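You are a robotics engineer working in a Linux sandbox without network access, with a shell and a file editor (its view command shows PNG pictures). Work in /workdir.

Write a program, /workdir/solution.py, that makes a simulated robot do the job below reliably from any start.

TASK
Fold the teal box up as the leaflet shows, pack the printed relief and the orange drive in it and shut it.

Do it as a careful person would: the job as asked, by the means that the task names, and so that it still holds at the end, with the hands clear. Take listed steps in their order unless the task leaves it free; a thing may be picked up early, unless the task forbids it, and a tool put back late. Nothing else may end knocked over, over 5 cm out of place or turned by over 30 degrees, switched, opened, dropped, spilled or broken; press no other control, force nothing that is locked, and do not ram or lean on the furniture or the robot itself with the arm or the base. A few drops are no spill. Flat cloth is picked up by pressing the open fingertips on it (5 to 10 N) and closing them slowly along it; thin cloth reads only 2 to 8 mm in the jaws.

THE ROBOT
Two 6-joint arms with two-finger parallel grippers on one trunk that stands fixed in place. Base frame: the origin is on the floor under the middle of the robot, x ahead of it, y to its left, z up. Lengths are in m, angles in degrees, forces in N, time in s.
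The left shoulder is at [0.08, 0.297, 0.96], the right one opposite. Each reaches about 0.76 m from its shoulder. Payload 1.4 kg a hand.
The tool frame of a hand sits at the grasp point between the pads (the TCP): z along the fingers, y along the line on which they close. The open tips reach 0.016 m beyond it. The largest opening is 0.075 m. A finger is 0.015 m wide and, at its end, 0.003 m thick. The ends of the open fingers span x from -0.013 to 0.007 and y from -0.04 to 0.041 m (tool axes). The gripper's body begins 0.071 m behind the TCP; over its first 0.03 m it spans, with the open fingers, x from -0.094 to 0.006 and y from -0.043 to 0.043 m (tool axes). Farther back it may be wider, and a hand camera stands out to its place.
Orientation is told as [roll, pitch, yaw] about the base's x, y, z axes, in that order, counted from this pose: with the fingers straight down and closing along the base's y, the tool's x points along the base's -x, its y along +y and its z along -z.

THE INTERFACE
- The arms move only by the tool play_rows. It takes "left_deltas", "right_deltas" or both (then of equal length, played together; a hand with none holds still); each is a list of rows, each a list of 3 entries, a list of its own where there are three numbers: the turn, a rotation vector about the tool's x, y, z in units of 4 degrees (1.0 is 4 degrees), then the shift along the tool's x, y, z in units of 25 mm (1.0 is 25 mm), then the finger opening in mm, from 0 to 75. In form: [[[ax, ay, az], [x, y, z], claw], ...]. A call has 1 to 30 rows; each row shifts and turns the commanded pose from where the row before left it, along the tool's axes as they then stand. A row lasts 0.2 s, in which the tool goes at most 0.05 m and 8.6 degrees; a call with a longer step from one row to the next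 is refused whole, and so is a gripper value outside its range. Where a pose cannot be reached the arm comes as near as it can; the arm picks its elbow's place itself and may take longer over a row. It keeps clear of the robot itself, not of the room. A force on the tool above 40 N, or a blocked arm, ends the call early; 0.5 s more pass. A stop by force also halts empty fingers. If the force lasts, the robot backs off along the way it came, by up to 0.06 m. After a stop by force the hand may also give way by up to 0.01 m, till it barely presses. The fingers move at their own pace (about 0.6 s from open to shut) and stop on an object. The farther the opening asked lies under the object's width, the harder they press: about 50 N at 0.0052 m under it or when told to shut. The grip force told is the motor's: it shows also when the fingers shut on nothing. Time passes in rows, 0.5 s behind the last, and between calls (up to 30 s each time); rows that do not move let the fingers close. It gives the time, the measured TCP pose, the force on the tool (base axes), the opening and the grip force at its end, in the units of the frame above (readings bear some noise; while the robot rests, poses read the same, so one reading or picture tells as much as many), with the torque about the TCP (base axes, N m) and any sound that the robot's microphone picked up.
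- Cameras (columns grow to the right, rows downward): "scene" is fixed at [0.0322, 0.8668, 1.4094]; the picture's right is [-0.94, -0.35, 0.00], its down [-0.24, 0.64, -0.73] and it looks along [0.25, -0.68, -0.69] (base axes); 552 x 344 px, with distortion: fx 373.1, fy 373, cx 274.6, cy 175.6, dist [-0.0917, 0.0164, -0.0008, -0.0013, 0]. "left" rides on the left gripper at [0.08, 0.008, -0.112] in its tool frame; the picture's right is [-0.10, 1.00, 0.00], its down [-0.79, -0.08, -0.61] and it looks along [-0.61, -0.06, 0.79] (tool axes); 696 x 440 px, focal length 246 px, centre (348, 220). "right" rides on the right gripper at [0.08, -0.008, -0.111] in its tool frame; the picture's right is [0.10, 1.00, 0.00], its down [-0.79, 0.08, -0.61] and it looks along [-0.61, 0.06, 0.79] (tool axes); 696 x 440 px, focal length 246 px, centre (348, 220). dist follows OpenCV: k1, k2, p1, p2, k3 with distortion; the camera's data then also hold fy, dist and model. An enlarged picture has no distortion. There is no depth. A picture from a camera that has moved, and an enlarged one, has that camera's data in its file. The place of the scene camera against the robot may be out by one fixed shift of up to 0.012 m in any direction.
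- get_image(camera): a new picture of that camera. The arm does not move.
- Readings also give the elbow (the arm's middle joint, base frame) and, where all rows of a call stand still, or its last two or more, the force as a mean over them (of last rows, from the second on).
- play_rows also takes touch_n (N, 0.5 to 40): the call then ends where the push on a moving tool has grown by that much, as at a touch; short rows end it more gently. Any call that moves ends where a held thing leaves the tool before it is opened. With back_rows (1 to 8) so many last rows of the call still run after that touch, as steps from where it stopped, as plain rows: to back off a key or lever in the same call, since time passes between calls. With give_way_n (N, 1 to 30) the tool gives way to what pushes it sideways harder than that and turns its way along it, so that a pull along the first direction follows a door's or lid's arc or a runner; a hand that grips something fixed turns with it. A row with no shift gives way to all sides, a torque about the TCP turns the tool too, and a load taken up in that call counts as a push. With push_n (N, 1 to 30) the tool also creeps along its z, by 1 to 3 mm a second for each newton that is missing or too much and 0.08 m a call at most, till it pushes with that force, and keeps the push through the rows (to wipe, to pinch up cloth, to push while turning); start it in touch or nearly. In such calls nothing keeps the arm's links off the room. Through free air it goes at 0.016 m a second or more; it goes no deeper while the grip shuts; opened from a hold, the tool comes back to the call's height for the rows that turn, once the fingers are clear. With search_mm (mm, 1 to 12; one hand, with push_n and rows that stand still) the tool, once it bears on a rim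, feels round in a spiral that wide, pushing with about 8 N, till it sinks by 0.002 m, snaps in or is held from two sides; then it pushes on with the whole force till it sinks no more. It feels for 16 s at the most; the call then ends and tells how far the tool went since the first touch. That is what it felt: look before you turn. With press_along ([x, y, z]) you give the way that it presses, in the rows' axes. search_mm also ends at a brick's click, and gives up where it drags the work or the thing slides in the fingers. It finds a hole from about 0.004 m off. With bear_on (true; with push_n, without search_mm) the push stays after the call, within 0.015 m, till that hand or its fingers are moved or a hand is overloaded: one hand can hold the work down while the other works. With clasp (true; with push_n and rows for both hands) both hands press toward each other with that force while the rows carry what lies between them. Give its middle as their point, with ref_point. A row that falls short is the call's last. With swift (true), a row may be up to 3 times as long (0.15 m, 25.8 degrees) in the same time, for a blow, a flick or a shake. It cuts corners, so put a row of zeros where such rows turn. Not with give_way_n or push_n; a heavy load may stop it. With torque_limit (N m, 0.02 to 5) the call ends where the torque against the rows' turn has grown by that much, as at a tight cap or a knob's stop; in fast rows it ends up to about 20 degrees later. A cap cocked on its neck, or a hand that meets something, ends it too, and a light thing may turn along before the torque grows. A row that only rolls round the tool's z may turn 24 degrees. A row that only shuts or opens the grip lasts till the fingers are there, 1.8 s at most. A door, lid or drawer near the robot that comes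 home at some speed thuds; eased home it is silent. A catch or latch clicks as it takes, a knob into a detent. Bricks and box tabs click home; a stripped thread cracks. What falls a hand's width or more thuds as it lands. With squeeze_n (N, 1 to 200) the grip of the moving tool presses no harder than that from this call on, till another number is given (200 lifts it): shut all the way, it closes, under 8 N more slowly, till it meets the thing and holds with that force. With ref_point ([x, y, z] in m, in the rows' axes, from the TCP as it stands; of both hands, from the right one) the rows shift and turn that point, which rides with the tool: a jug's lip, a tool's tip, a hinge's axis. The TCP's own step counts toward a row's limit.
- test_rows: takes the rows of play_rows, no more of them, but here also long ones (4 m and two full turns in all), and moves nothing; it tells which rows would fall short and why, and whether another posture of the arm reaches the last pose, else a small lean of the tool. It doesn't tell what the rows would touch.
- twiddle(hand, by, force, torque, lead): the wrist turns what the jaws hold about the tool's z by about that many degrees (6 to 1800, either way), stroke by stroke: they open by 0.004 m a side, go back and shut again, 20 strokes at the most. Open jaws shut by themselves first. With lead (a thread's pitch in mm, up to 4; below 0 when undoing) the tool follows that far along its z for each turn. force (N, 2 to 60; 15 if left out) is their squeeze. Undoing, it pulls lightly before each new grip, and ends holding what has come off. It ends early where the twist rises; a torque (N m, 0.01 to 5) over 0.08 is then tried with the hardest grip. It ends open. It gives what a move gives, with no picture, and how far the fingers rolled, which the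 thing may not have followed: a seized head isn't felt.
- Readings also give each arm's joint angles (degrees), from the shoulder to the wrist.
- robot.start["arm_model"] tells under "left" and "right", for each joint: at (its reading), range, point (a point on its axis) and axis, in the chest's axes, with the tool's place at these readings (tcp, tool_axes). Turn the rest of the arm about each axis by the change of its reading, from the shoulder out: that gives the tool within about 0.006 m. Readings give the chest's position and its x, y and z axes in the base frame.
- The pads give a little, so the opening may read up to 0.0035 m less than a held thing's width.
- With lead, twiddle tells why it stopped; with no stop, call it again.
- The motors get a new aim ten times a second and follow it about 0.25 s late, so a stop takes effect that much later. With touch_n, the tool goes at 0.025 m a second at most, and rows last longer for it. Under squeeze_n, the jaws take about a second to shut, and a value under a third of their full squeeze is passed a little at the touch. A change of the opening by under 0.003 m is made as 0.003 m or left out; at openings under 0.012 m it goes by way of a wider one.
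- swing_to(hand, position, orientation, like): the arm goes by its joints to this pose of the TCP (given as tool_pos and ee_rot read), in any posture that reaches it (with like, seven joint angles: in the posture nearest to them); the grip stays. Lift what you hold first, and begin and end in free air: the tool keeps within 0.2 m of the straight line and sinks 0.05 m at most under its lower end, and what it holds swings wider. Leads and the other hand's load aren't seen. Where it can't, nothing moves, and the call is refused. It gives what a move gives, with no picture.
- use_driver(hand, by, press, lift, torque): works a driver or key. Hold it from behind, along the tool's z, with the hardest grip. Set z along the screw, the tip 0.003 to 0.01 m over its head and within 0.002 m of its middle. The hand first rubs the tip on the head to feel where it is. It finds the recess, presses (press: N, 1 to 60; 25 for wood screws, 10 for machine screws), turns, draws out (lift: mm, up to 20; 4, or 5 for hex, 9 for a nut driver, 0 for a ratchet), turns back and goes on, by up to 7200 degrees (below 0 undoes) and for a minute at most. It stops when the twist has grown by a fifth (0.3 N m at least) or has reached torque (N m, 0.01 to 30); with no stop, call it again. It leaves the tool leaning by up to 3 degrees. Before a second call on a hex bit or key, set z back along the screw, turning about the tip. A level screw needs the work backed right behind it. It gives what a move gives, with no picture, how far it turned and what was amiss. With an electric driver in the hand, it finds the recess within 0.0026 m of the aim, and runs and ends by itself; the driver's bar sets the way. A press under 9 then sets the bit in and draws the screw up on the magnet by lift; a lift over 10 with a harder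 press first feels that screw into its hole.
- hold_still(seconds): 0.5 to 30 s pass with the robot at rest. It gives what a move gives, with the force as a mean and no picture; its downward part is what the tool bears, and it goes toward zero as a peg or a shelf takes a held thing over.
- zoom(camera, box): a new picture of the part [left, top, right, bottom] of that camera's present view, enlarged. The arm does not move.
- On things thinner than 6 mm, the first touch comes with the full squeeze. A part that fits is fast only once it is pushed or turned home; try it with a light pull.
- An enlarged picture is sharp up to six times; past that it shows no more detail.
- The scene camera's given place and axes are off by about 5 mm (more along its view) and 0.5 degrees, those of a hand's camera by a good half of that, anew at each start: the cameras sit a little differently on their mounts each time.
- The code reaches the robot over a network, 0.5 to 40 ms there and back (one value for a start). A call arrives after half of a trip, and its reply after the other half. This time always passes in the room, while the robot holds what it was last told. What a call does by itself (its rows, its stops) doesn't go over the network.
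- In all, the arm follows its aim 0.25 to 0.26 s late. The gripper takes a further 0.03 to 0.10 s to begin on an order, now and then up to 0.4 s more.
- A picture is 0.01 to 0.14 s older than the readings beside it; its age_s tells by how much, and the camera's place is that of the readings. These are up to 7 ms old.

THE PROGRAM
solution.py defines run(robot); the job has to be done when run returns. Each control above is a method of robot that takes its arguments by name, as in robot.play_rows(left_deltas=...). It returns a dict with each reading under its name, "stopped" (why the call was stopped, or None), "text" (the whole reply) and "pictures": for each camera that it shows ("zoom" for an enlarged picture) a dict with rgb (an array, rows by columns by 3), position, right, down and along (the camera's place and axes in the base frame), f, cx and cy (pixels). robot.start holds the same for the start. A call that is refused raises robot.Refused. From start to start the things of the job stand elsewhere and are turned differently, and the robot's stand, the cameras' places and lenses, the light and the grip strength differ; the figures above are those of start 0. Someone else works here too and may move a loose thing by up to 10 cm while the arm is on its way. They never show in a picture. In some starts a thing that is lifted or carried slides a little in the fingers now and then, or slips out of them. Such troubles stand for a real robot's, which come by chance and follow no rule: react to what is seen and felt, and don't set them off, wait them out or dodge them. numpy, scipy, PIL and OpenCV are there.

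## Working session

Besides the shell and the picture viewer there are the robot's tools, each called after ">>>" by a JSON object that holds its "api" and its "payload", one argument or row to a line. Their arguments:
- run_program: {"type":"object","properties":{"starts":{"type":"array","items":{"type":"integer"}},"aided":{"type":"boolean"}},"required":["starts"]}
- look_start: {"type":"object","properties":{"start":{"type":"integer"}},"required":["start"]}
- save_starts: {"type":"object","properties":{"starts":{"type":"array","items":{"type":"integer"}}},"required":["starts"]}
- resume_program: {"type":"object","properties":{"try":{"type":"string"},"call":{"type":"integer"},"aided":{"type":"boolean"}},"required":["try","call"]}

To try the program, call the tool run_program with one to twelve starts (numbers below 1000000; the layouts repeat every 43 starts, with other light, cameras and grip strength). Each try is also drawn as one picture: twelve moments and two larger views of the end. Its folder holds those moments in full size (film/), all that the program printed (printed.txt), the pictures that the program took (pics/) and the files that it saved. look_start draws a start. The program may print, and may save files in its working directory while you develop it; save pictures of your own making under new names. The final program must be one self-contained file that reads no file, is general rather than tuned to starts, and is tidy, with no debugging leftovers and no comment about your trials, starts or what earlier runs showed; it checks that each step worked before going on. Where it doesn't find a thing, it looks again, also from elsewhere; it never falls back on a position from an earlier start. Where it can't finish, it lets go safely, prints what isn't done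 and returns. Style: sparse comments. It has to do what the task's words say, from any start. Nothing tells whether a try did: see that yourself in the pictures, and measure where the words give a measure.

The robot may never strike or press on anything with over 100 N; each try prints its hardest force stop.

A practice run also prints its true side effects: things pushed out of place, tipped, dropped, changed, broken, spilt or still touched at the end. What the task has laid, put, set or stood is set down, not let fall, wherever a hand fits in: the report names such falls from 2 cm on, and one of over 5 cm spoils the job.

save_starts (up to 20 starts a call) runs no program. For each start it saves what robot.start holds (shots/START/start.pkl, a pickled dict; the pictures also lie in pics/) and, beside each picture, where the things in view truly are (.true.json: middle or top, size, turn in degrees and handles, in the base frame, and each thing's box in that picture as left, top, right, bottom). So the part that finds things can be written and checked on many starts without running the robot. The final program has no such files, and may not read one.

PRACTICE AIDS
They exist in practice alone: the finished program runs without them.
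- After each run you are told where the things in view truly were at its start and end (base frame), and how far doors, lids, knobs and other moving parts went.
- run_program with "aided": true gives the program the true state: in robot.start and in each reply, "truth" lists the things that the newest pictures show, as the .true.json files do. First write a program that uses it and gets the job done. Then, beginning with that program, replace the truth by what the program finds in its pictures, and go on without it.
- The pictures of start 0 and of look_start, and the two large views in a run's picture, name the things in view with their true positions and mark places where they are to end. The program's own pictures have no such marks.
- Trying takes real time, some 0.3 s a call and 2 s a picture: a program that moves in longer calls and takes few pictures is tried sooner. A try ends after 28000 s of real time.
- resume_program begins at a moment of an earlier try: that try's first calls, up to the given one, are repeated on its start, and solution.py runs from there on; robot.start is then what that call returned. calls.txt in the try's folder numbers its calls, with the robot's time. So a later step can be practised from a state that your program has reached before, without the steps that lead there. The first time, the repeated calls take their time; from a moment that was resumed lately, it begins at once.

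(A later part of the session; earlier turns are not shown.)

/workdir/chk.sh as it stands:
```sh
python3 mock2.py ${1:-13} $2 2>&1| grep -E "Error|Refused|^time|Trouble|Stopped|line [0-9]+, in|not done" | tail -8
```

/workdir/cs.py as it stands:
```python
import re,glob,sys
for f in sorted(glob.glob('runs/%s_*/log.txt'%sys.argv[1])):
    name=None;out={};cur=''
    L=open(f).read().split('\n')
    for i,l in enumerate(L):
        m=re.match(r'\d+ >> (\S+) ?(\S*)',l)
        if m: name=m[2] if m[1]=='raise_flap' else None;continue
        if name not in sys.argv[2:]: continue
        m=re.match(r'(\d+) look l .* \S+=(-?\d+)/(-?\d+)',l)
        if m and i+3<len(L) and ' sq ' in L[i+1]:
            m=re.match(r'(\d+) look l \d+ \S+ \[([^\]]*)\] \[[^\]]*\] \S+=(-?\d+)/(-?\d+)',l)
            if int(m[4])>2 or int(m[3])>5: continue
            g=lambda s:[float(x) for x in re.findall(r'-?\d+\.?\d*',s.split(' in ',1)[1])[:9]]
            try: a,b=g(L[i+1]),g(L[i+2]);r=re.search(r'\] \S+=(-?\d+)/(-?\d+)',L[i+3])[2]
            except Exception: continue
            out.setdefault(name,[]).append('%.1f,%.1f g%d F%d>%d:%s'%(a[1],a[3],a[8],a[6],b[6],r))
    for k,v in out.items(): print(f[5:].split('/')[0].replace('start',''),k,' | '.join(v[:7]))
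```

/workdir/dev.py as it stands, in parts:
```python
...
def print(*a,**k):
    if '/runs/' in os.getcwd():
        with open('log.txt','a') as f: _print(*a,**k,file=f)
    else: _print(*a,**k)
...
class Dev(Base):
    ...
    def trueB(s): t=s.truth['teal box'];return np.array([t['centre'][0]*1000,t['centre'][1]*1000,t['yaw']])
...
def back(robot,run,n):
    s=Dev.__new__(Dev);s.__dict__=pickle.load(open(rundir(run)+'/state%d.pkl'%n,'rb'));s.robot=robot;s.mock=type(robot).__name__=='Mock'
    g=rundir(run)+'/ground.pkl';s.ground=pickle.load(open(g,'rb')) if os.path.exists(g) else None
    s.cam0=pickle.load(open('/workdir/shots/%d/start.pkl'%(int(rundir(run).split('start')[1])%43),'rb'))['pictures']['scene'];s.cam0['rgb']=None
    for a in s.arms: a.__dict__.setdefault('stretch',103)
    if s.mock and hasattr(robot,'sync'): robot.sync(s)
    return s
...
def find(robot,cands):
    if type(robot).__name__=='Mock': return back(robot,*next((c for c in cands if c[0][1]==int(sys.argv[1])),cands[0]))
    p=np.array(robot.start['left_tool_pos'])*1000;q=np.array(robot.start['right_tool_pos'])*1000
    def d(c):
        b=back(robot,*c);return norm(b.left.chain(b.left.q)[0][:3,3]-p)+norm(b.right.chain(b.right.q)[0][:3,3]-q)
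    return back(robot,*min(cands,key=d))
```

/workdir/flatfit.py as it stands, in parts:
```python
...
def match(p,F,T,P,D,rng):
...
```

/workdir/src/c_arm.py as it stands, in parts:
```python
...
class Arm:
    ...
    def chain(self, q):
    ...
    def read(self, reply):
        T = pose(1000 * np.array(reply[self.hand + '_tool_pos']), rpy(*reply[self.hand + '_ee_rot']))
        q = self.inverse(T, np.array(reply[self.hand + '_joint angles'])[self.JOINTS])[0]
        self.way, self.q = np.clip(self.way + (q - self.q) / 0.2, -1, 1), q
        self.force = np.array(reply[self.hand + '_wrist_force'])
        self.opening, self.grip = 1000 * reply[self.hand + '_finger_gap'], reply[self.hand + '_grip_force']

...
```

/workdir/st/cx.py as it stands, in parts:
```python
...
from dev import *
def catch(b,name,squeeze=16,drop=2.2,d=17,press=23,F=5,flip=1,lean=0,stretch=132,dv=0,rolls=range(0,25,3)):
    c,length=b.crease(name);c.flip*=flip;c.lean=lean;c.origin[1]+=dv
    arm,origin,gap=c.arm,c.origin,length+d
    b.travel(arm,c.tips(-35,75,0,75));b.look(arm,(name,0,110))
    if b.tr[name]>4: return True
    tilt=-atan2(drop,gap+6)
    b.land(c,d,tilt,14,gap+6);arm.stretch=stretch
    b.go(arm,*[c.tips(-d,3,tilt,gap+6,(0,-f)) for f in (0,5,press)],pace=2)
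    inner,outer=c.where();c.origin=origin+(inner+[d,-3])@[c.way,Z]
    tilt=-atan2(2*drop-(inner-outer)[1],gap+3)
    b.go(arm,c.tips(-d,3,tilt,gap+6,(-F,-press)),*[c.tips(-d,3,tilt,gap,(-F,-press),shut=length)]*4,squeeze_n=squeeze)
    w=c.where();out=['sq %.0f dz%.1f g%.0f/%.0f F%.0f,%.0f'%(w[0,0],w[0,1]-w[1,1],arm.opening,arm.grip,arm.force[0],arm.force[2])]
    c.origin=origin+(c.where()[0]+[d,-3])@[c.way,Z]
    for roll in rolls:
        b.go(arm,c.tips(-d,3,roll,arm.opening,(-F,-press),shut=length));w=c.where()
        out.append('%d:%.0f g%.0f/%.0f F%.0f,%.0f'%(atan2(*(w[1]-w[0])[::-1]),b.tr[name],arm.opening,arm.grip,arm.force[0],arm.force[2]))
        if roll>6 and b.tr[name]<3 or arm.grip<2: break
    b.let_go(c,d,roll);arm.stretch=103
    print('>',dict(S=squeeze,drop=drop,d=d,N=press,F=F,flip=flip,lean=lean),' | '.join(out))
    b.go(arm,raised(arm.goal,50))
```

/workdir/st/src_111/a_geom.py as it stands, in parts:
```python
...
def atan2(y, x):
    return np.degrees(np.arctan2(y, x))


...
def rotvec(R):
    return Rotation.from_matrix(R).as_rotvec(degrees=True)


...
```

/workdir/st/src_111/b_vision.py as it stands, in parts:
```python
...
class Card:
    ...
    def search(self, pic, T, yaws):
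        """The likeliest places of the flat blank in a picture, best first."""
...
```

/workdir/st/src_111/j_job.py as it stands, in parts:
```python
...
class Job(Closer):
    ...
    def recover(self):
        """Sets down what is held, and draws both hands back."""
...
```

>>> {"api": "resume_program", "payload": {
  "try": "runs/111_start22",
  "call": 616,
  "aided": true
}}

```text
start 22: the program ran to its end; ended at 997 s after 39 calls; force stops 0; side effects: none; picture: runs/113_start22/film.png
truly, at the start (base frame, m): teal box middle [0.404, 0.191, 0.741], turned 1.0 degrees; printed relief middle [0.465, -0.17, 0.752], turned 74.0 degrees; teal box inside top [0.404, 0.193, 0.743], turned 1.0 degrees; orange drive middle [0.562, -0.044, 0.749], turned 153.0 degrees; teal box left side middle [0.301, 0.19, 0.741], turned to 0.0 degrees (shut 90.0, open 0.0); teal box left back ear middle [0.3, 0.297, 0.741], turned to 0.0 degrees (shut 90.0, open 0.0); teal box back wall middle [0.403, 0.299, 0.741], turned to -0.0 degrees (shut 90.0, open 0.0); teal box left front ear middle [0.303, 0.079, 0.741], turned to -0.0 degrees (shut 90.0, open 0.0); teal box front wall middle [0.406, 0.083, 0.741], turned to -0.0 degrees (shut 90.0, open 0.0); teal box wall top middle [0.406, 0.058, 0.741], turned to 0.0 degrees (shut 90.0, open 0.0); teal box right side middle [0.508, 0.192, 0.741], turned to 0.0 degrees (shut 90.0, open 0.0); teal box inner wall middle [0.406, 0.033, 0.741], turned to 0.0 degrees (shut 90.0, open 0.0); teal box left lid wing middle [0.308, 0.404, 0.741], turned to 0.0 degrees (shut 90.0, open 0.0); teal box right back ear middle [0.506, 0.3, 0.741], turned to 0.0 degrees (shut 90.0, open 0.0); teal box lid middle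 [0.402, 0.402, 0.741], turned to 0.0 degrees (shut 90.0, open 0.0); teal box right front ear middle [0.509, 0.082, 0.741], turned to -0.0 degrees (shut 90.0, open 0.0)
truly, at the end (base frame, m): teal box middle [0.422, 0.14, 0.742], turned 3.0 degrees; printed relief middle [0.465, -0.17, 0.752], turned 74.0 degrees; teal box inside top [0.422, 0.141, 0.743], turned 3.0 degrees; orange drive middle [0.367, -0.2, 0.749], turned -93.0 degrees; teal box right lid wing middle [0.506, 0.358, 0.744], turned to 10.3 degrees (shut 90.0, open 0.0); teal box lid middle [0.413, 0.351, 0.741], turned to 0.1 degrees (shut 90.0, open 0.0); teal box lid flap middle [0.408, 0.449, 0.742], turned to 0.3 degrees (shut 90.0, open 0.0); teal box right back ear middle [0.476, 0.227, 0.764], turned to 87.0 degrees (shut 90.0, open 0.0); teal box back wall middle [0.418, 0.248, 0.742], turned to -0.2 degrees (shut 90.0, open 0.0); teal box left lid wing middle [0.319, 0.349, 0.742], turned to 0.6 degrees (shut 90.0, open 0.0); teal box left back ear middle [0.361, 0.222, 0.764], turned to 86.9 degrees (shut 90.0, open 0.0); teal box right side middle [0.504, 0.143, 0.763], turned to 88.8 degrees (shut 90.0, open 0.0); teal box left side middle [0.341, 0.136, 0.763], turned to 88.8 degrees (shut 90.0, open 0.0); teal box wall top middle [0.426, 0.056, 0.785], turned to 84.8 degrees (shut 90.0, open 0.0); teal box inner wall middle [0.426, 0.06, 0.764], turned to 94.2 degrees (shut 90.0, open 0.0); leaflet middle [0.809, 0.115, 0.873], turned -84.0 degrees
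truly, parts that move: teal box left side turns from 90 (shut) to 0 (open) degrees: 0 at the start, 0 to 88.8 on the way, 88.8 at the end; teal box left back ear turns from 90 (shut) to 0 (open) degrees: 0 at the start, 0 to 86.9 on the way, 86.9 at the end; teal box back wall turns from 90 (shut) to 0 (open) degrees: -0 at the start, -0.2 to 0.2 on the way, -0.2 at the end; teal box left front ear turns from 90 (shut) to 0 (open) degrees: -0 at the start, -0 to -0 on the way, -0 at the end; teal box front wall turns from 90 (shut) to 0 (open) degrees: -0 at the start, -0 to -0 on the way, -0 at the end; teal box wall top turns from 90 (shut) to 0 (open) degrees: 0 at the start, 0 to 84.8 on the way, 84.8 at the end; teal box right side turns from 90 (shut) to 0 (open) degrees: 0 at the start, 0 to 88.8 on the way, 88.8 at the end; teal box inner wall turns from 90 (shut) to 0 (open) degrees: 0 at the start, 0 to 94.2 on the way, 94.2 at the end
```

```bash
cd /workdir && grep -v look runs/113_start22/log.txt
```

```text
> {'S': 16, 'drop': 2.2, 'd': 17, 'N': 23, 'F': 5, 'flip': 1, 'lean': 0} sq -15 dz2.1 g49/16 F3,23 | 0:5 g48/16 F5,23 | 3:9 g48/14 F5,24 | 6:13 g48/13 F5,24 | 9:17 g48/12 F5,24 | 11:2 g34/0 F4,22
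> {'S': 12, 'drop': 2.2, 'd': 17, 'N': 23, 'F': 5, 'flip': 1, 'lean': 0} sq -16 dz2.2 g52/16 F6,24 | 0:4 g52/16 F5,24 | 2:9 g52/15 F5,24 | 5:14 g51/13 F6,24 | 8:19 g51/11 F6,24 | 11:23 g51/8 F6,23 | 14:28 g49/10 F5,20 | 17:32 g49/7 F4,21 | 20:10 g32/0 F3,18
```

```bash
cd /workdir && sed -i 's/rolls=range(0,25,3)):/rolls=range(0,25,3),then=None):/; s/b.go(arm,c.tips(-d,3,roll,arm.opening,(-F,-press),shut=length));w=c.where()/b.go(arm,c.tips(-d,3,roll,arm.opening,(-F,-press),shut=length),squeeze_n=then or squeeze);w=c.where()/; s/dict(S=squeeze,/dict(S=squeeze,then=then,/' st/cx.py
cat > solution.py <<'E'
import sys; sys.path.insert(0,'/workdir');sys.path.insert(0,'/workdir/st')
from cx import *
def run(robot):
    b=find(robot,[((111,22),616)])
    r=(0,3,5)
    for k in (dict(squeeze=16,then=7,rolls=r),dict(squeeze=12,then=7,rolls=r),dict(squeeze=12,rolls=r),dict(squeeze=10,rolls=r),dict(squeeze=8,rolls=r),dict(squeeze=6,rolls=r),dict(squeeze=10,drop=3.2,rolls=r),dict(squeeze=10,drop=1.2,rolls=r),dict(squeeze=9),dict(squeeze=10),dict(squeeze=12)):
        if catch(b,'wing+',**k): break
E
sh chk.sh 22 | tail -3
```

```text
time 113 pics 11 cpu 1 {}
```

>>> {"api": "resume_program", "payload": {
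  "try": "runs/111_start22",
  "call": 616,
  "aided": true
}}

```text
start 22: the program ran to its end; ended at 1116 s after 158 calls; force stops 0; side effects: none; picture: runs/114_start22/film.png
truly, at the start (base frame, m): teal box middle [0.404, 0.191, 0.741], turned 1.0 degrees; printed relief middle [0.465, -0.17, 0.752], turned 74.0 degrees; teal box inside top [0.404, 0.193, 0.743], turned 1.0 degrees; orange drive middle [0.562, -0.044, 0.749], turned 153.0 degrees; teal box left side middle [0.301, 0.19, 0.741], turned to 0.0 degrees (shut 90.0, open 0.0); teal box left back ear middle [0.3, 0.297, 0.741], turned to 0.0 degrees (shut 90.0, open 0.0); teal box back wall middle [0.403, 0.299, 0.741], turned to -0.0 degrees (shut 90.0, open 0.0); teal box left front ear middle [0.303, 0.079, 0.741], turned to -0.0 degrees (shut 90.0, open 0.0); teal box front wall middle [0.406, 0.083, 0.741], turned to -0.0 degrees (shut 90.0, open 0.0); teal box wall top middle [0.406, 0.058, 0.741], turned to 0.0 degrees (shut 90.0, open 0.0); teal box right side middle [0.508, 0.192, 0.741], turned to 0.0 degrees (shut 90.0, open 0.0); teal box inner wall middle [0.406, 0.033, 0.741], turned to 0.0 degrees (shut 90.0, open 0.0); teal box left lid wing middle [0.308, 0.404, 0.741], turned to 0.0 degrees (shut 90.0, open 0.0); teal box right back ear middle [0.506, 0.3, 0.741], turned to 0.0 degrees (shut 90.0, open 0.0); teal box lid middle [0.402, 0.402, 0.741], turned to 0.0 degrees (shut 90.0, open 0.0); teal box right front ear middle [0.509, 0.082, 0.741], turned to -0.0 degrees (shut 90.0, open 0.0)
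truly, at the end (base frame, m): teal box middle [0.431, 0.144, 0.742], turned 2.0 degrees; printed relief middle [0.465, -0.17, 0.752], turned 74.0 degrees; teal box inside top [0.431, 0.145, 0.743], turned 2.0 degrees; orange drive middle [0.367, -0.2, 0.749], turned -93.0 degrees; teal box right lid wing middle [0.517, 0.361, 0.742], turned to 0.3 degrees (shut 90.0, open 0.0); teal box lid middle [0.424, 0.355, 0.741], turned to 0.1 degrees (shut 90.0, open 0.0); teal box lid flap middle [0.42, 0.453, 0.742], turned to 0.3 degrees (shut 90.0, open 0.0); teal box right back ear middle [0.485, 0.23, 0.763], turned to 87.0 degrees (shut 90.0, open 0.0); teal box back wall middle [0.427, 0.252, 0.742], turned to -0.1 degrees (shut 90.0, open 0.0); teal box left lid wing middle [0.33, 0.355, 0.742], turned to 0.8 degrees (shut 90.0, open 0.0); teal box left back ear middle [0.37, 0.226, 0.763], turned to 86.8 degrees (shut 90.0, open 0.0); teal box right side middle [0.513, 0.146, 0.763], turned to 88.8 degrees (shut 90.0, open 0.0); teal box left side middle [0.349, 0.141, 0.763], turned to 88.8 degrees (shut 90.0, open 0.0); teal box inner wall middle [0.433, 0.064, 0.764], turned to 94.2 degrees (shut 90.0, open 0.0); teal box wall top middle [0.434, 0.06, 0.785], turned to 84.8 degrees (shut 90.0, open 0.0); leaflet middle [0.809, 0.115, 0.873], turned -84.0 degrees
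truly, parts that move: teal box left side turns from 90 (shut) to 0 (open) degrees: 0 at the start, 0 to 88.8 on the way, 88.8 at the end; teal box left back ear turns from 90 (shut) to 0 (open) degrees: 0 at the start, 0 to 86.9 on the way, 86.8 at the end; teal box back wall turns from 90 (shut) to 0 (open) degrees: -0 at the start, -0.2 to 0.2 on the way, -0.1 at the end; teal box left front ear turns from 90 (shut) to 0 (open) degrees: -0 at the start, -0 to -0 on the way, -0 at the end; teal box front wall turns from 90 (shut) to 0 (open) degrees: -0 at the start, -0 to -0 on the way, -0 at the end; teal box wall top turns from 90 (shut) to 0 (open) degrees: 0 at the start, 0 to 84.8 on the way, 84.8 at the end; teal box right side turns from 90 (shut) to 0 (open) degrees: 0 at the start, 0 to 88.8 on the way, 88.8 at the end; teal box inner wall turns from 90 (shut) to 0 (open) degrees: 0 at the start, 0 to 94.2 on the way, 94.2 at the end
```

```bash
cd /workdir && grep -v look runs/114_start22/log.txt | sed "s/'d': 17, 'N': 23, 'F': 5, 'flip': 1, 'lean': 0//"
```

```text
> {'S': 16, 'then': 7, 'drop': 2.2, } sq -15 dz2.2 g48/17 F4,24 | 0:5 g48/7 F5,23 | 3:9 g48/6 F5,24 | 5:10 g48/5 F5,23
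> {'S': 12, 'then': 7, 'drop': 2.2, } sq -11 dz2.1 g44/16 F2,23 | 0:5 g43/6 F4,24 | 3:8 g43/6 F6,24 | 5:10 g43/6 F4,24
> {'S': 12, 'then': None, 'drop': 2.2, } sq -12 dz2.1 g45/15 F1,22 | 0:4 g44/13 F5,24 | 2:8 g44/12 F5,24 | 5:11 g44/12 F5,24
> {'S': 10, 'then': None, 'drop': 2.2, } sq -13 dz2.0 g49/23 F3,22 | 0:4 g49/12 F5,24 | 2:8 g49/11 F5,24 | 4:11 g49/10 F5,23
> {'S': 8, 'then': None, 'drop': 2.2, } sq -13 dz2.1 g47/6 F3,23 | 0:4 g47/6 F5,23 | 3:8 g46/5 F4,25 | 5:10 g46/7 F3,22
> {'S': 6, 'then': None, 'drop': 2.2, } sq -14 dz2.0 g46/7 F3,23 | 0:4 g46/6 F5,24 | 3:8 g46/5 F5,25 | 5:10 g46/5 F6,25
> {'S': 10, 'then': None, 'drop': 3.2, } sq -8 dz1.9 g43/7 F1,22 | 0:4 g43/6 F6,24 | 2:8 g43/12 F3,23 | 4:10 g43/11 F3,26
> {'S': 10, 'then': None, 'drop': 1.2, } sq -17 dz1.9 g50/10 F4,25 | 0:3 g50/10 F4,24 | 2:8 g50/10 F5,25 | 4:11 g50/8 F4,24
> {'S': 9, 'then': None, 'drop': 2.2, } sq -13 dz2.0 g46/11 F3,23 | 0:5 g46/10 F5,24 | 3:8 g45/10 F6,24 | 5:12 g45/9 F5,26 | 8:0 g40/0 F2,26
> {'S': 10, 'then': None, 'drop': 2.2, } sq -11 dz2.0 g44/16 F2,22 | 0:5 g42/21 F3,24 | 3:9 g42/8 F5,23 | 6:12 g42/8 F5,24 | 8:0 g32/0 F4,22
> {'S': 12, 'then': None, 'drop': 2.2, } sq -14 dz2.0 g47/12 F3,22 | 0:4 g47/11 F5,23 | 2:8 g47/9 F5,25 | 6:13 g46/9 F6,24 | 7:0 g34/0 F4,24
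```

```bash
cd /workdir && cat > t_.py <<'E'
from dev import *
import re
class R: pass
for st in (22,21,16,12,27,25,29,30,19):
    name=None;cnt={}
    L=open('runs/111_start%d/log.txt'%st).read().split('\n');out=[]
    for i,l in enumerate(L):
        m=re.match(r'\d+ >> (\S+) ?(\S*)',l)
        if m: name=m[2] if m[1]=='raise_flap' else None;continue
        if name in('wing+','wing-','side+') and ' sq ' in l and cnt.get(name,0)<(2 if name=='wing+' else 1):
            cnt[name]=cnt.get(name,0)+1;n=int(l.split()[0]);b=back(R(),(111,st),n);a=b.left;a.sent=back(R(),(111,st),n+1).left.sent
            T=inv(b.box)@a.tip();y=T[:3,1]*np.sign(T[0,1]);z=T[:3,2]
            r=re.search(r'=(-?\d+)/(-?\d+)',L[i+2])
            out.append('%s yaw%.1f lean%.1f gap%.0f v%.0f ->%s'%(name,atan2(y[1],y[0]),atan2(z[1],-z[2]),a.opening,T[1,3],r and r[2]))
    print(st,' | '.join(out))
E
python3 t_.py
```

```text
22 side+ yaw0.7 lean-0.2 gap62 v30 ->3 | wing+ yaw0.3 lean-0.1 gap53 v219 ->0 | wing+ yaw-0.2 lean-0.0 gap52 v219 ->0
21 side+ yaw0.4 lean-0.6 gap61 v29 ->3 | wing+ yaw-0.3 lean0.1 gap48 v222 ->0 | wing+ yaw-0.3 lean0.1 gap46 v223 ->0 | wing- yaw0.1 lean-0.1 gap59 v223 ->0
16 side+ yaw0.3 lean-0.2 gap59 v29 ->5 | wing+ yaw-0.0 lean0.4 gap52 v222 ->0 | wing+ yaw-0.2 lean0.3 gap50 v222 ->0 | wing- yaw0.2 lean0.5 gap60 v222 ->1
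12 side+ yaw0.2 lean0.1 gap60 v30 ->0 | wing+ yaw0.1 lean0.3 gap52 v222 ->0 | wing+ yaw-0.3 lean0.2 gap48 v222 ->0 | wing- yaw0.1 lean0.0 gap47 v221 ->14
27 side+ yaw0.4 lean-0.2 gap51 v26 ->0 | wing+ yaw0.2 lean0.6 gap53 v223 ->0 | wing+ yaw-0.2 lean0.2 gap52 v221 ->0 | wing- yaw-0.4 lean0.5 gap46 v222 ->8
25 side+ yaw0.4 lean0.0 gap58 v29 ->8 | wing+ yaw-0.2 lean0.2 gap55 v220 ->10 | wing+ yaw-0.2 lean0.7 gap67 v222 ->35 | wing- yaw0.1 lean0.6 gap43 v221 ->12
29 side+ yaw-0.0 lean-0.1 gap61 v28 ->7 | wing+ yaw-0.3 lean0.4 gap49 v224 ->7 | wing+ yaw0.2 lean0.5 gap65 v224 ->24 | wing- yaw0.2 lean0.5 gap62 v222 ->0
30 side+ yaw-0.1 lean0.4 gap61 v30 ->11 | wing+ yaw-0.1 lean0.3 gap52 v222 ->10 | wing+ yaw0.2 lean0.4 gap65 v222 ->32 | wing- yaw0.1 lean-0.0 gap49 v221 ->15
19 side+ yaw-0.1 lean-0.2 gap58 v29 ->9 | wing+ yaw0.0 lean0.5 gap53 v223 ->10 | wing+ yaw-0.2 lean0.6 gap68 v222 ->34 | wing- yaw0.0 lean-0.1 gap62 v222 ->0
```

```bash
cd /workdir && for n in side- flap top; do python3 cs.py '111' $n | sed -E 's/[-0-9.]+,[-0-9.]+ g[0-9]+ F[0-9>]+://g' | awk '{$1=substr($1,5);$2="";printf "%s; ",$0}'; echo " <- $n"; done;  for n in side+ side- wing+ wing- flap; do python3 cs.py '10[67]' $n | sed -E 's/[-0-9.]+,[-0-9.]+ g[0-9]+ F[0-9>]+://g; s/ \| /,/g' | awk '{$1=substr($1,5);$2="";printf "%s; ",$0}'; echo " <- $n"; done
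```

```text
12  12; 16  14; 19  13; 21  12; 22  13; 25  13; 26  13; 27  13; 28  13; 29  12; 30  13; 31  12;  <- side-
19  14; 21  13; 25  15; 26  14; 27  14; 28  15; 29  15; 30  15; 31  14;  <- flap
 <- top
10  3; 11  8; 14  10; 18  10; 20  10; 23  7; 4  6; 7  0,0,0,0,0,6; 8  9; 1  0,3; 10  5; 11  7; 12  1,11; 13  11; 15  8; 19  8; 20  9; 23  8; 6  8; 7  0,0,0,2,3; 9  13;  <- side+
10  12; 11  12; 14  12; 18  0,0,12; 20  14; 23  12; 4  14; 7  13; 8  13; 1  13; 10  12; 11  13; 12  12; 13  1,12; 15  11; 19  14; 20  13; 23  14; 6  12; 9  12;  <- side-
11  8; 14  0,1,13; 18  13; 20  10; 4  8; 8  13; 1  0,0,0,0,1,10; 10  0,0,0,7; 11  6; 12  0,0,0,0,2,12; 13  0,10; 15  0,0,10; 20  8; 23  8; 6  9;  <- wing+
14  15; 18  16; 4  15; 8  14; 1  14; 10  7; 11  14; 12  1,2,16; 13  15; 15  13; 20  17; 23  13; 6  0,1,16;  <- wing-
14  14; 4  15; 8  13; 1  14; 10  15; 11  15; 12  14; 13  14; 15  15; 20  15; 23  14; 6  15;  <- flap
```

```bash
cd /workdir && sed -i "s/(w\[1\]-w\[0\])\[::-1\]),b.tr\[name\],arm.opening,/(w[1]-w[0])[::-1]),b.tr[name],arm.opening,/; s/'%d:%.0f g%.0f\/%.0f F%.0f,%.0f'%(atan2/'%.1f:%.1f g%.1f\/%.0f F%.0f,%.0f'%(atan2/; s/print('>',dict(/print('>',name,dict(/" st/cx.py
cat > solution.py <<'E'
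import sys; sys.path.insert(0,'/workdir');sys.path.insert(0,'/workdir/st')
from cx import *
def run(robot):
    b=find(robot,[((111,22),616)])
    catch(b,'wing-');catch(b,'flap')
    for k in (dict(d=28),dict(flip=-1),dict(F=9,stretch=150),dict(drop=.8,squeeze=17),dict(squeeze=20,F=7,stretch=150),dict(lean=10),dict(lean=-10)):
        if catch(b,'wing+',**k): break
E
sh chk.sh 22 | tail -3
```

```text
time 111 pics 9 cpu 1 {}
```

>>> {"api": "resume_program", "payload": {
  "try": "runs/111_start22",
  "call": 616,
  "aided": true
}}

```text
start 22: the program crashed; ended at 1031 s after 64 calls; force stops 1, the hardest at 40 N; side effects: scan box lid is still touched; picture: runs/115_start22/film.png
truly, at the start (base frame, m): teal box middle [0.404, 0.191, 0.741], turned 1.0 degrees; printed relief middle [0.465, -0.17, 0.752], turned 74.0 degrees; teal box inside top [0.404, 0.193, 0.743], turned 1.0 degrees; orange drive middle [0.562, -0.044, 0.749], turned 153.0 degrees; teal box left side middle [0.301, 0.19, 0.741], turned to 0.0 degrees (shut 90.0, open 0.0); teal box left back ear middle [0.3, 0.297, 0.741], turned to 0.0 degrees (shut 90.0, open 0.0); teal box back wall middle [0.403, 0.299, 0.741], turned to -0.0 degrees (shut 90.0, open 0.0); teal box left front ear middle [0.303, 0.079, 0.741], turned to -0.0 degrees (shut 90.0, open 0.0); teal box front wall middle [0.406, 0.083, 0.741], turned to -0.0 degrees (shut 90.0, open 0.0); teal box wall top middle [0.406, 0.058, 0.741], turned to 0.0 degrees (shut 90.0, open 0.0); teal box right side middle [0.508, 0.192, 0.741], turned to 0.0 degrees (shut 90.0, open 0.0); teal box inner wall middle [0.406, 0.033, 0.741], turned to 0.0 degrees (shut 90.0, open 0.0); teal box left lid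 wing middle [0.308, 0.404, 0.741], turned to 0.0 degrees (shut 90.0, open 0.0); teal box right back ear middle [0.506, 0.3, 0.741], turned to 0.0 degrees (shut 90.0, open 0.0); teal box lid middle [0.402, 0.402, 0.741], turned to 0.0 degrees (shut 90.0, open 0.0); teal box right front ear middle [0.509, 0.082, 0.741], turned to -0.0 degrees (shut 90.0, open 0.0)
truly, at the end (base frame, m): teal box middle [0.423, 0.137, 0.742], turned 2.0 degrees; printed relief middle [0.465, -0.17, 0.752], turned 74.0 degrees; teal box inside top [0.423, 0.139, 0.743], turned 2.0 degrees; orange drive middle [0.367, -0.2, 0.749], turned -93.0 degrees; teal box right lid wing middle [0.508, 0.355, 0.742], turned to 0.8 degrees (shut 90.0, open 0.0); teal box lid middle [0.415, 0.348, 0.741], turned to 0.0 degrees (shut 90.0, open 0.0); teal box lid flap middle [0.411, 0.446, 0.745], turned to 11.7 degrees (shut 90.0, open 0.0); teal box right back ear middle [0.477, 0.224, 0.763], turned to 87.0 degrees (shut 90.0, open 0.0); teal box back wall middle [0.419, 0.245, 0.742], turned to -0.0 degrees (shut 90.0, open 0.0); teal box left lid wing middle [0.322, 0.348, 0.745], turned to 13.6 degrees (shut 90.0, open 0.0); teal box left back ear middle [0.362, 0.219, 0.763], turned to 86.8 degrees (shut 90.0, open 0.0); teal box right side middle [0.505, 0.14, 0.763], turned to 88.8 degrees (shut 90.0, open 0.0); teal box left side middle [0.341, 0.134, 0.763], turned to 88.8 degrees (shut 90.0, open 0.0); teal box inner wall middle [0.426, 0.058, 0.764], turned to 94.2 degrees (shut 90.0, open 0.0); teal box wall top middle [0.426, 0.054, 0.785], turned to 84.8 degrees (shut 90.0, open 0.0); leaflet middle [0.809, 0.115, 0.873], turned -84.0 degrees
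truly, parts that move: teal box left side turns from 90 (shut) to 0 (open) degrees: 0 at the start, 0 to 88.8 on the way, 88.8 at the end; teal box left back ear turns from 90 (shut) to 0 (open) degrees: 0 at the start, 0 to 86.9 on the way, 86.8 at the end; teal box back wall turns from 90 (shut) to 0 (open) degrees: -0 at the start, -0.2 to 0.2 on the way, -0 at the end; teal box left front ear turns from 90 (shut) to 0 (open) degrees: -0 at the start, -0 to -0 on the way, -0 at the end; teal box front wall turns from 90 (shut) to 0 (open) degrees: -0 at the start, -0 to -0 on the way, -0 at the end; teal box wall top turns from 90 (shut) to 0 (open) degrees: 0 at the start, 0 to 84.8 on the way, 84.8 at the end; teal box right side turns from 90 (shut) to 0 (open) degrees: 0 at the start, 0 to 88.8 on the way, 88.8 at the end; teal box inner wall turns from 90 (shut) to 0 (open) degrees: 0 at the start, 0 to 94.2 on the way, 94.2 at the end
Traceback (most recent call last):
  File "solution.py", line 7, in run
    if catch(b,'wing+',**k): break
       ~~~~~^^^^^^^^^^^^^^^
  File "/workdir/st/cx.py", line 13, in catch
    b.go(arm,c.tips(-d,3,tilt,gap+6,(-F,-press)),*[c.tips(-d,3,tilt,gap,(-F,-press),shut=length)]*4,squeeze_n=squeeze)
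    ~~~~^^^^^^^^^^^^^^^^^^^^^^^^^^^^^^^^^^^^^^^^^^^^^^^^^^^^^^^^^^^^^^^^^^^^^^^^^^^^^^^^^^^^^^^^^^^^^^^^^^^^^^^^^^^^^^
  File "/workdir/src/c_arm.py", line 238, in go
    self.send(arm, plan, **options)
    ~~~~~~~~~^^^^^^^^^^^^^^^^^^^^^^
  File "/workdir/src/c_arm.py", line 223, in send
    raise Stopped('a move was cut short: %s' % stop)
c_arm.Stopped: a move was cut short: stopped in row 6 (left hand): the force on the tool passed its limit at 40 N (the readings are from after the stop); the commanded pose is now the measured one
```

```bash
cd /workdir && grep -v look runs/115_start22/log.txt | sed "s/[':]//g; s/then None, //"
```

```text
> wing- {S 16, drop 2.2, d 17, N 23, F 5, flip 1, lean 0} sq -15 dz2.4 g48/10 F-6,23 | -0.14.3 g48.0/10 F-9,24 | 2.88.4 g47.7/17 F-8,24 | 5.612.4 g47.4/15 F-9,23 | 8.716.8 g47.1/15 F-9,24 | 12.021.3 g46.8/12 F-8,23 | 14.925.3 g46.5/9 F-9,24 | 17.929.5 g45.9/15 F-8,26 | 21.234.0 g45.3/12 F-8,25 | 24.438.0 g43.5/9 F-9,25
> flap {S 16, drop 2.2, d 17, N 23, F 5, flip 1, lean 0} sq -18 dz2.4 g45/16 F0,23 | 1.36.5 g45.0/15 F-0,23 | 4.610.8 g45.0/13 F-2,22 | 7.214.2 g44.7/13 F-1,22 | 10.118.3 g44.4/11 F-1,23 | 12.922.0 g44.1/16 F-1,24 | 16.426.1 g43.2/12 F-1,23 | 19.429.4 g41.7/10 F-1,20 | 23.829.6 g34.2/9 F-3,22 | 26.732.5 g34.2/8 F-3,24
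> wing+ {S 16, drop 2.2, d 28, N 23, F 5, flip 1, lean 0} sq -23 dz1.8 g60/15 F3,24 | -0.04.1 g60.0/14 F4,22 | 2.78.8 g59.7/13 F6,22 | 5.513.9 g59.4/11 F6,22 | 7.30.2 g40.8/0 F4,21
680 STOP stopped in row 6 (left hand) the force on the tool passed its limit at 40 N (the readings are from after the stop); the commanded pose is now the measured one
```

```bash
cd /workdir && sed -i "s/'%.1f:%.1f g/'%.1f>%.1f g/" st/cx.py
cat > solution.py <<'E'
import sys; sys.path.insert(0,'/workdir');sys.path.insert(0,'/workdir/st')
from cx import *
def run(robot):
    b=find(robot,[((111,22),616)])
    for k in (dict(drop=.6,squeeze=17),dict(lean=10),dict(lean=-10),dict(F=9,stretch=150),dict(squeeze=20,F=7,stretch=150),dict(F=9,stretch=150,drop=1)):
        try:
            if catch(b,'wing+',**k): break
        except Stopped: b.recover()
E
sh chk.sh 22 | tail -3
```

```text
time 64 pics 6 cpu 1 {}
```

>>> {"api": "resume_program", "payload": {
  "try": "runs/111_start22",
  "call": 616,
  "aided": true
}}

```text
start 22: the program ran to its end; ended at 1030 s after 69 calls; force stops 0; side effects: none; picture: runs/116_start22/film.png
truly, at the start (base frame, m): teal box middle [0.404, 0.191, 0.741], turned 1.0 degrees; printed relief middle [0.465, -0.17, 0.752], turned 74.0 degrees; teal box inside top [0.404, 0.193, 0.743], turned 1.0 degrees; orange drive middle [0.562, -0.044, 0.749], turned 153.0 degrees; teal box left side middle [0.301, 0.19, 0.741], turned to 0.0 degrees (shut 90.0, open 0.0); teal box left back ear middle [0.3, 0.297, 0.741], turned to 0.0 degrees (shut 90.0, open 0.0); teal box back wall middle [0.403, 0.299, 0.741], turned to -0.0 degrees (shut 90.0, open 0.0); teal box left front ear middle [0.303, 0.079, 0.741], turned to -0.0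 degrees (shut 90.0, open 0.0); teal box front wall middle [0.406, 0.083, 0.741], turned to -0.0 degrees (shut 90.0, open 0.0); teal box wall top middle [0.406, 0.058, 0.741], turned to 0.0 degrees (shut 90.0, open 0.0); teal box right side middle [0.508, 0.192, 0.741], turned to 0.0 degrees (shut 90.0, open 0.0); teal box inner wall middle [0.406, 0.033, 0.741], turned to 0.0 degrees (shut 90.0, open 0.0); teal box left lid wing middle [0.308, 0.404, 0.741], turned to 0.0 degrees (shut 90.0, open 0.0); teal box right back ear middle [0.506, 0.3, 0.741], turned to 0.0 degrees (shut 90.0, open 0.0); teal box lid middle [0.402, 0.402, 0.741], turned to 0.0 degrees (shut 90.0, open 0.0); teal box right front ear middle [0.509, 0.082, 0.741], turned to -0.0 degrees (shut 90.0, open 0.0)
truly, at the end (base frame, m): teal box middle [0.42, 0.139, 0.742], turned 3.0 degrees; printed relief middle [0.465, -0.17, 0.752], turned 74.0 degrees; teal box inside top [0.42, 0.141, 0.743], turned 3.0 degrees; orange drive middle [0.367, -0.2, 0.749], turned -93.0 degrees; teal box right lid wing middle [0.5, 0.358, 0.744], turned to 8.1 degrees (shut 90.0, open 0.0); teal box lid middle [0.407, 0.35, 0.741], turned to 0.2 degrees (shut 90.0, open 0.0); teal box lid flap middle [0.401, 0.448, 0.742], turned to 0.3 degrees (shut 90.0, open 0.0); teal box right back ear middle [0.472, 0.227, 0.764], turned to 87.0 degrees (shut 90.0, open 0.0); teal box back wall middle [0.413, 0.247, 0.742], turned to -0.2 degrees (shut 90.0, open 0.0); teal box left lid wing middle [0.314, 0.347, 0.742], turned to 0.7 degrees (shut 90.0, open 0.0); teal box left back ear middle [0.357, 0.22, 0.764], turned to 86.9 degrees (shut 90.0, open 0.0); teal box right side middle [0.502, 0.144, 0.763], turned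 to 88.8 degrees (shut 90.0, open 0.0); teal box left side middle [0.338, 0.134, 0.763], turned to 88.8 degrees (shut 90.0, open 0.0); teal box wall top middle [0.425, 0.056, 0.785], turned to 84.8 degrees (shut 90.0, open 0.0); teal box inner wall middle [0.424, 0.059, 0.764], turned to 94.2 degrees (shut 90.0, open 0.0); leaflet middle [0.809, 0.115, 0.873], turned -84.0 degrees
truly, parts that move: teal box left side turns from 90 (shut) to 0 (open) degrees: 0 at the start, 0 to 88.8 on the way, 88.8 at the end; teal box left back ear turns from 90 (shut) to 0 (open) degrees: 0 at the start, 0 to 86.9 on the way, 86.9 at the end; teal box back wall turns from 90 (shut) to 0 (open) degrees: -0 at the start, -0.2 to 0.2 on the way, -0.2 at the end; teal box left front ear turns from 90 (shut) to 0 (open) degrees: -0 at the start, -0 to -0 on the way, -0 at the end; teal box front wall turns from 90 (shut) to 0 (open) degrees: -0 at the start, -0 to -0 on the way, -0 at the end; teal box wall top turns from 90 (shut) to 0 (open) degrees: 0 at the start, 0 to 84.8 on the way, 84.8 at the end; teal box right side turns from 90 (shut) to 0 (open) degrees: 0 at the start, 0 to 88.8 on the way, 88.8 at the end; teal box inner wall turns from 90 (shut) to 0 (open) degrees: 0 at the start, 0 to 94.2 on the way, 94.2 at the end
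```

```bash
cd /workdir && grep -v look runs/116_start22/log.txt | sed "s/[':]//g; s/then None, //"
```

```text
> wing+ {S 17, drop 0.6, d 17, N 23, F 5, flip 1, lean 0} sq -19 dz1.1 g50/15 F4,23 | 0.5>3.8 g49.8/15 F6,23 | 3.3>8.1 g49.5/14 F5,23 | 6.1>12.1 g49.2/12 F5,22 | 7.9>0.3 g33.0/0 F2,24
> wing+ {S 16, drop 2.2, d 17, N 23, F 5, flip 1, lean 10} sq -16 dz1.7 g51/14 F3,23 | 0.3>3.9 g51.3/13 F4,25 | 3.1>8.4 g51.0/12 F4,24 | 6.0>12.7 g50.7/11 F4,24 | 8.5>0.3 g44.7/0 F4,25
> wing+ {S 16, drop 2.2, d 17, N 23, F 5, flip 1, lean -10} sq -14 dz2.0 g49/12 F3,23 | 0.4>4.5 g48.6/11 F6,26 | 3.3>7.8 g48.3/10 F6,25 | 5.6>0.8 g34.5/0 F3,24
675 STOP stopped in row 1 (left hand) the arm was blocked (hand on something outside); the commanded pose is now the measured one
675 >> recover t=1015
```

```bash
cd /workdir && cat > t_.py <<'E'
from dev import *
class R: pass
for n in range(666,677):
    b=back(R(),(116,22),n);a=b.left;s=back(R(),(116,22),n+1).left.sent
    T=inv(b.box)@a.tip();y=T[:3,1]*np.sign(T[0,1])
    d=(a.chain(s)[0]-a.chain(a.q)[0])[:3,3];print(n,'roll %.1f w %.1f'%(atan2(y[2],y[0]),b.tr['wing+']),'gap %.1f/%.0f'%(a.opening,a.grip),d,'%.0f'%norm(d),s-a.q,a.force,'%.0f'%norm(rotvec(a.chain(s)[0][:3,:3]@a.chain(a.q)[0][:3,:3].T)),b.trueB())
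E
python3 t_.py
```

```text
666 roll -2.6 w 0.8 gap 57.0/0 [ 0.2 -0.5 -4.3] 4 [ 0.1  0.4  0.2 -0.7  0.2  0. ] [ 0.1 -1.   0.9] 0 [423. 140.   3.]
667 roll -2.2 w 0.8 gap 57.3/1 [-14.    7.6 -65.4] 67 [ 0.3  6.7  2.8 -8.   4.3  0.7] [-1.7  0.4 24.1] 5 [423. 140.   3.]
668 roll -3.7 w 0.8 gap 50.4/16 [-85.2   0.6 -59.7] 104 [-0.1  7.8  5.1  4.4  6.5 -0.6] [ 6.1 -0.8 23.2] 18 [423. 140.   2.]
669 roll 0.2 w 5.3 gap 50.1/15 [-97.5  -1.7 -57.8] 113 [-0.3  7.5  6.   6.   6.4 -1.2] [ 9.2  1.3 22.7] 21 [423. 140.   2.]
670 roll 3.2 w 9.6 gap 50.1/14 [-106.9   -3.9  -56.4] 121 [-0.3  7.6  5.9  7.9  6.7 -1.6] [10.2 -0.4 22.3] 23 [423. 140.   3.]
671 roll 5.4 w 12.7 gap 49.8/13 [-110.9   -5.5  -54.4] 124 [-0.3  7.1  6.3  8.4  6.4 -2.1] [ 9.5  0.4 22.2] 23 [421. 140.   3.]
672 roll 8.3 w 17.1 gap 49.5/12 [-111.    -7.5  -52.3] 123 [-0.3  6.7  5.9  9.3  6.2 -2.2] [ 9.1 -0.3 22.2] 23 [421. 140.   3.]
673 roll 11.7 w 21.8 gap 48.3/13 [-111.7   -8.8  -51.1] 123 [-0.3  6.5  5.1 10.8  6.  -2.4] [ 7.1  1.4 17.8] 23 [421. 140.   3.]
674 roll 14.7 w 26.2 gap 47.7/10 [10.6  0.6  4. ] 11 [-0.4 -1.8  3.8 -7.3 -1.8  0.4] [ 7.1  0.  18. ] 6 [421. 140.   3.]
675 roll 18.6 w 8.1 gap 35.4/0 [0. 0. 0.] 0 [0. 0. 0. 0. 0. 0.] [-0.1  0.1 -0.5] 0 [420. 139.   3.]
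676 roll 16.9 w 8.1 gap 35.4/0 [7.2 0.1 2.2] 8 [ 0.  -0.  -0.  -1.6 -0.6  0. ] [0.1 0.6 0.6] 2 [420. 139.   3.]
```

```bash
cd /workdir && for f in runs/111_start*/log.txt runs/107_start*/log.txt; do grep -B2 -H "STOP.*40 N" $f | grep -v "^--" | sed 's/runs\///; s/\/log.txt//; s/the force on the tool.*//; s/stopped in//' | cut -c1-130; done
```

```text
111_start12-176 roll in [-29.1   4.3] out [16.1 28.5] F [-2.8 -0.9 24.3] gap 51.3 0 s-=76
111_start12-181 look l 168 0.95 [371.3 132.2  -3.3] [12.3  0.2 -0.3] s-=38/40
111_start12:186 STOP  row 11 (left hand): 
111_start12-608 roll in [-12.2   4.6] out [21.9 19.8] F [ 4.  -0.7 13.9] gap 37.3 0 w+=12
111_start12-612 look l 111 0.85 [401.8 136.6  -4.2] [14.8  4.6 -0.2] w+=12/12
111_start12:617 STOP  row 12 (left hand): 
111_start19-164 >> raise_flap side- t=237
111_start19-168 look l 157 0.88 [364.8 141.9  -0.6] [-14.2   0.9   0.4] s-=0/0 be+=0/-11 fe+=0/-11
111_start19:173 STOP  row 4 (left hand): 
111_start21-174 look l 179 0.86 [376.4 142.   -0.5] [-13.6  -2.    0.5] s+=80/80
111_start21-180 overfold in [-58.9   0.9] out [-22.6  19.4] F [ 2.3 -0.8 16.6] gap 40.8 3 s+=136 fe+=-4 be+=-4
111_start21:181 STOP  row 4 (left hand): 
111_start22-104 over in [-28.1   2.3] out [-5.  15.1] F [ 1.6  2.5 18.5] gap 26.4 0 s+=119
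111_start22-109 look l 175 0.82 [390.9 143.5   0.8] [ 9.9 -3.5 -0.2] s+=68/70
111_start22:115 STOP  row 7 (left hand): 
111_start22-221 overfold in [-49.5   3.7] out [-13.9  23.7] F [-2.  -0.4 18.7] gap 40.8 0 s-=126
111_start22-222 more in [-48.3   3.8] out [-16.5  20.8] F [-0.1  0.3 18.1] gap 36.0 0 s-=135 be-=-2 fe-=-2
111_start22:223 STOP  row 5 (left hand): 
111_start25-358 look l 215 0.83 [389.2 154.4  -0.1] [ 8.2 -1.6  0.9] top=85/79
111_start25-358 >> raise_front t=576
111_start25:364 STOP  row 9 (left hand): 
111_start29-473 >> raise_flap wing- t=789
111_start29-477 look l 134 0.89 [367.2 145.9   2. ] [-24.8   2.9  -1. ] w-=8/0
111_start29:482 STOP  row 9 (left hand): 
107_start13-486 roll in [-13.4   3.3] out [26.5 21.6] F [-6.5  0.2 24.2] gap 43.9 12 w-=39
107_start13-490 look l 109 0.85 [378.4 145.3   0.3] [-7.6 -1.7 -0.7] w-=15/15
107_start13:495 STOP  row 12 (left hand): 
107_start15-163 >> raise_flap side- t=249
107_start15-167 look l 164 0.89 [372.3 140.1  -1.3] [ 4.3  1.1 -0.3] s-=0/0 be+=0/-7 fe+=0/-6
107_start15:173 STOP  row 6 (left hand): 
107_start15-524 roll in [-18.7   4.7] out [14.1 18.6] F [ 2.2  0.6 15.1] gap 35.6 0 
107_start15-528 look l 119 0.89 [405.8 152.1   3.5] [ 5.8  4.1 -0.5] w+=3/0
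107_start15:533 STOP  row 7 (left hand): 
107_start19-310 look l 272 0.84 [367.8 149.6  -3.4] [-15.2   0.6   0.6] fe-=0/-11
107_start19-310 >> tuck_ears t=514
107_start19:326 STOP  row 2 (right hand): 
107_start20-408 roll in [-32.8   3.4] out [15.8 21.3] F [ 0.3 -1.  22.3] gap 51.8 0 fe-=88 fro=78 top=74 s+=84 fe+=88
107_start20-413 look l 263 0.82 [400.8 144.3   2.3] [-1.2 -5.7 -0.7] fro=45/43 top=78/74 inn=0/7
107_start20:416 STOP  row 9 (left hand): 
107_start23-730 spy relief 0.66 1.00 [587.  55.  96.] [ 70. 336. -37.]
107_start23-730 >> pull relief t=1155
107_start23:732 STOP  row 2 (right hand): 
107_start7-353 >> raise_flap side+ t=481
107_start7-357 look l 231 0.87 [371.1 139.2   0.9] [-17.9   0.2  -0.1] s+=8/10
107_start7:362 STOP  row 12 (left hand): 
107_start9-1134 clamp in [-5.7  4.3] out [2.9 4.8] F [-1.5 -2.7  1.1] gap 8.6 47 fro=91 top=57 inn=122
107_start9-1135 eased in [-5.9  4.4] out [3.  4.5] F [-1.8 -0.5 15. ] gap 8.9 13 top=60 inn=120
107_start9:1136 STOP  row 8 (left hand): 
```

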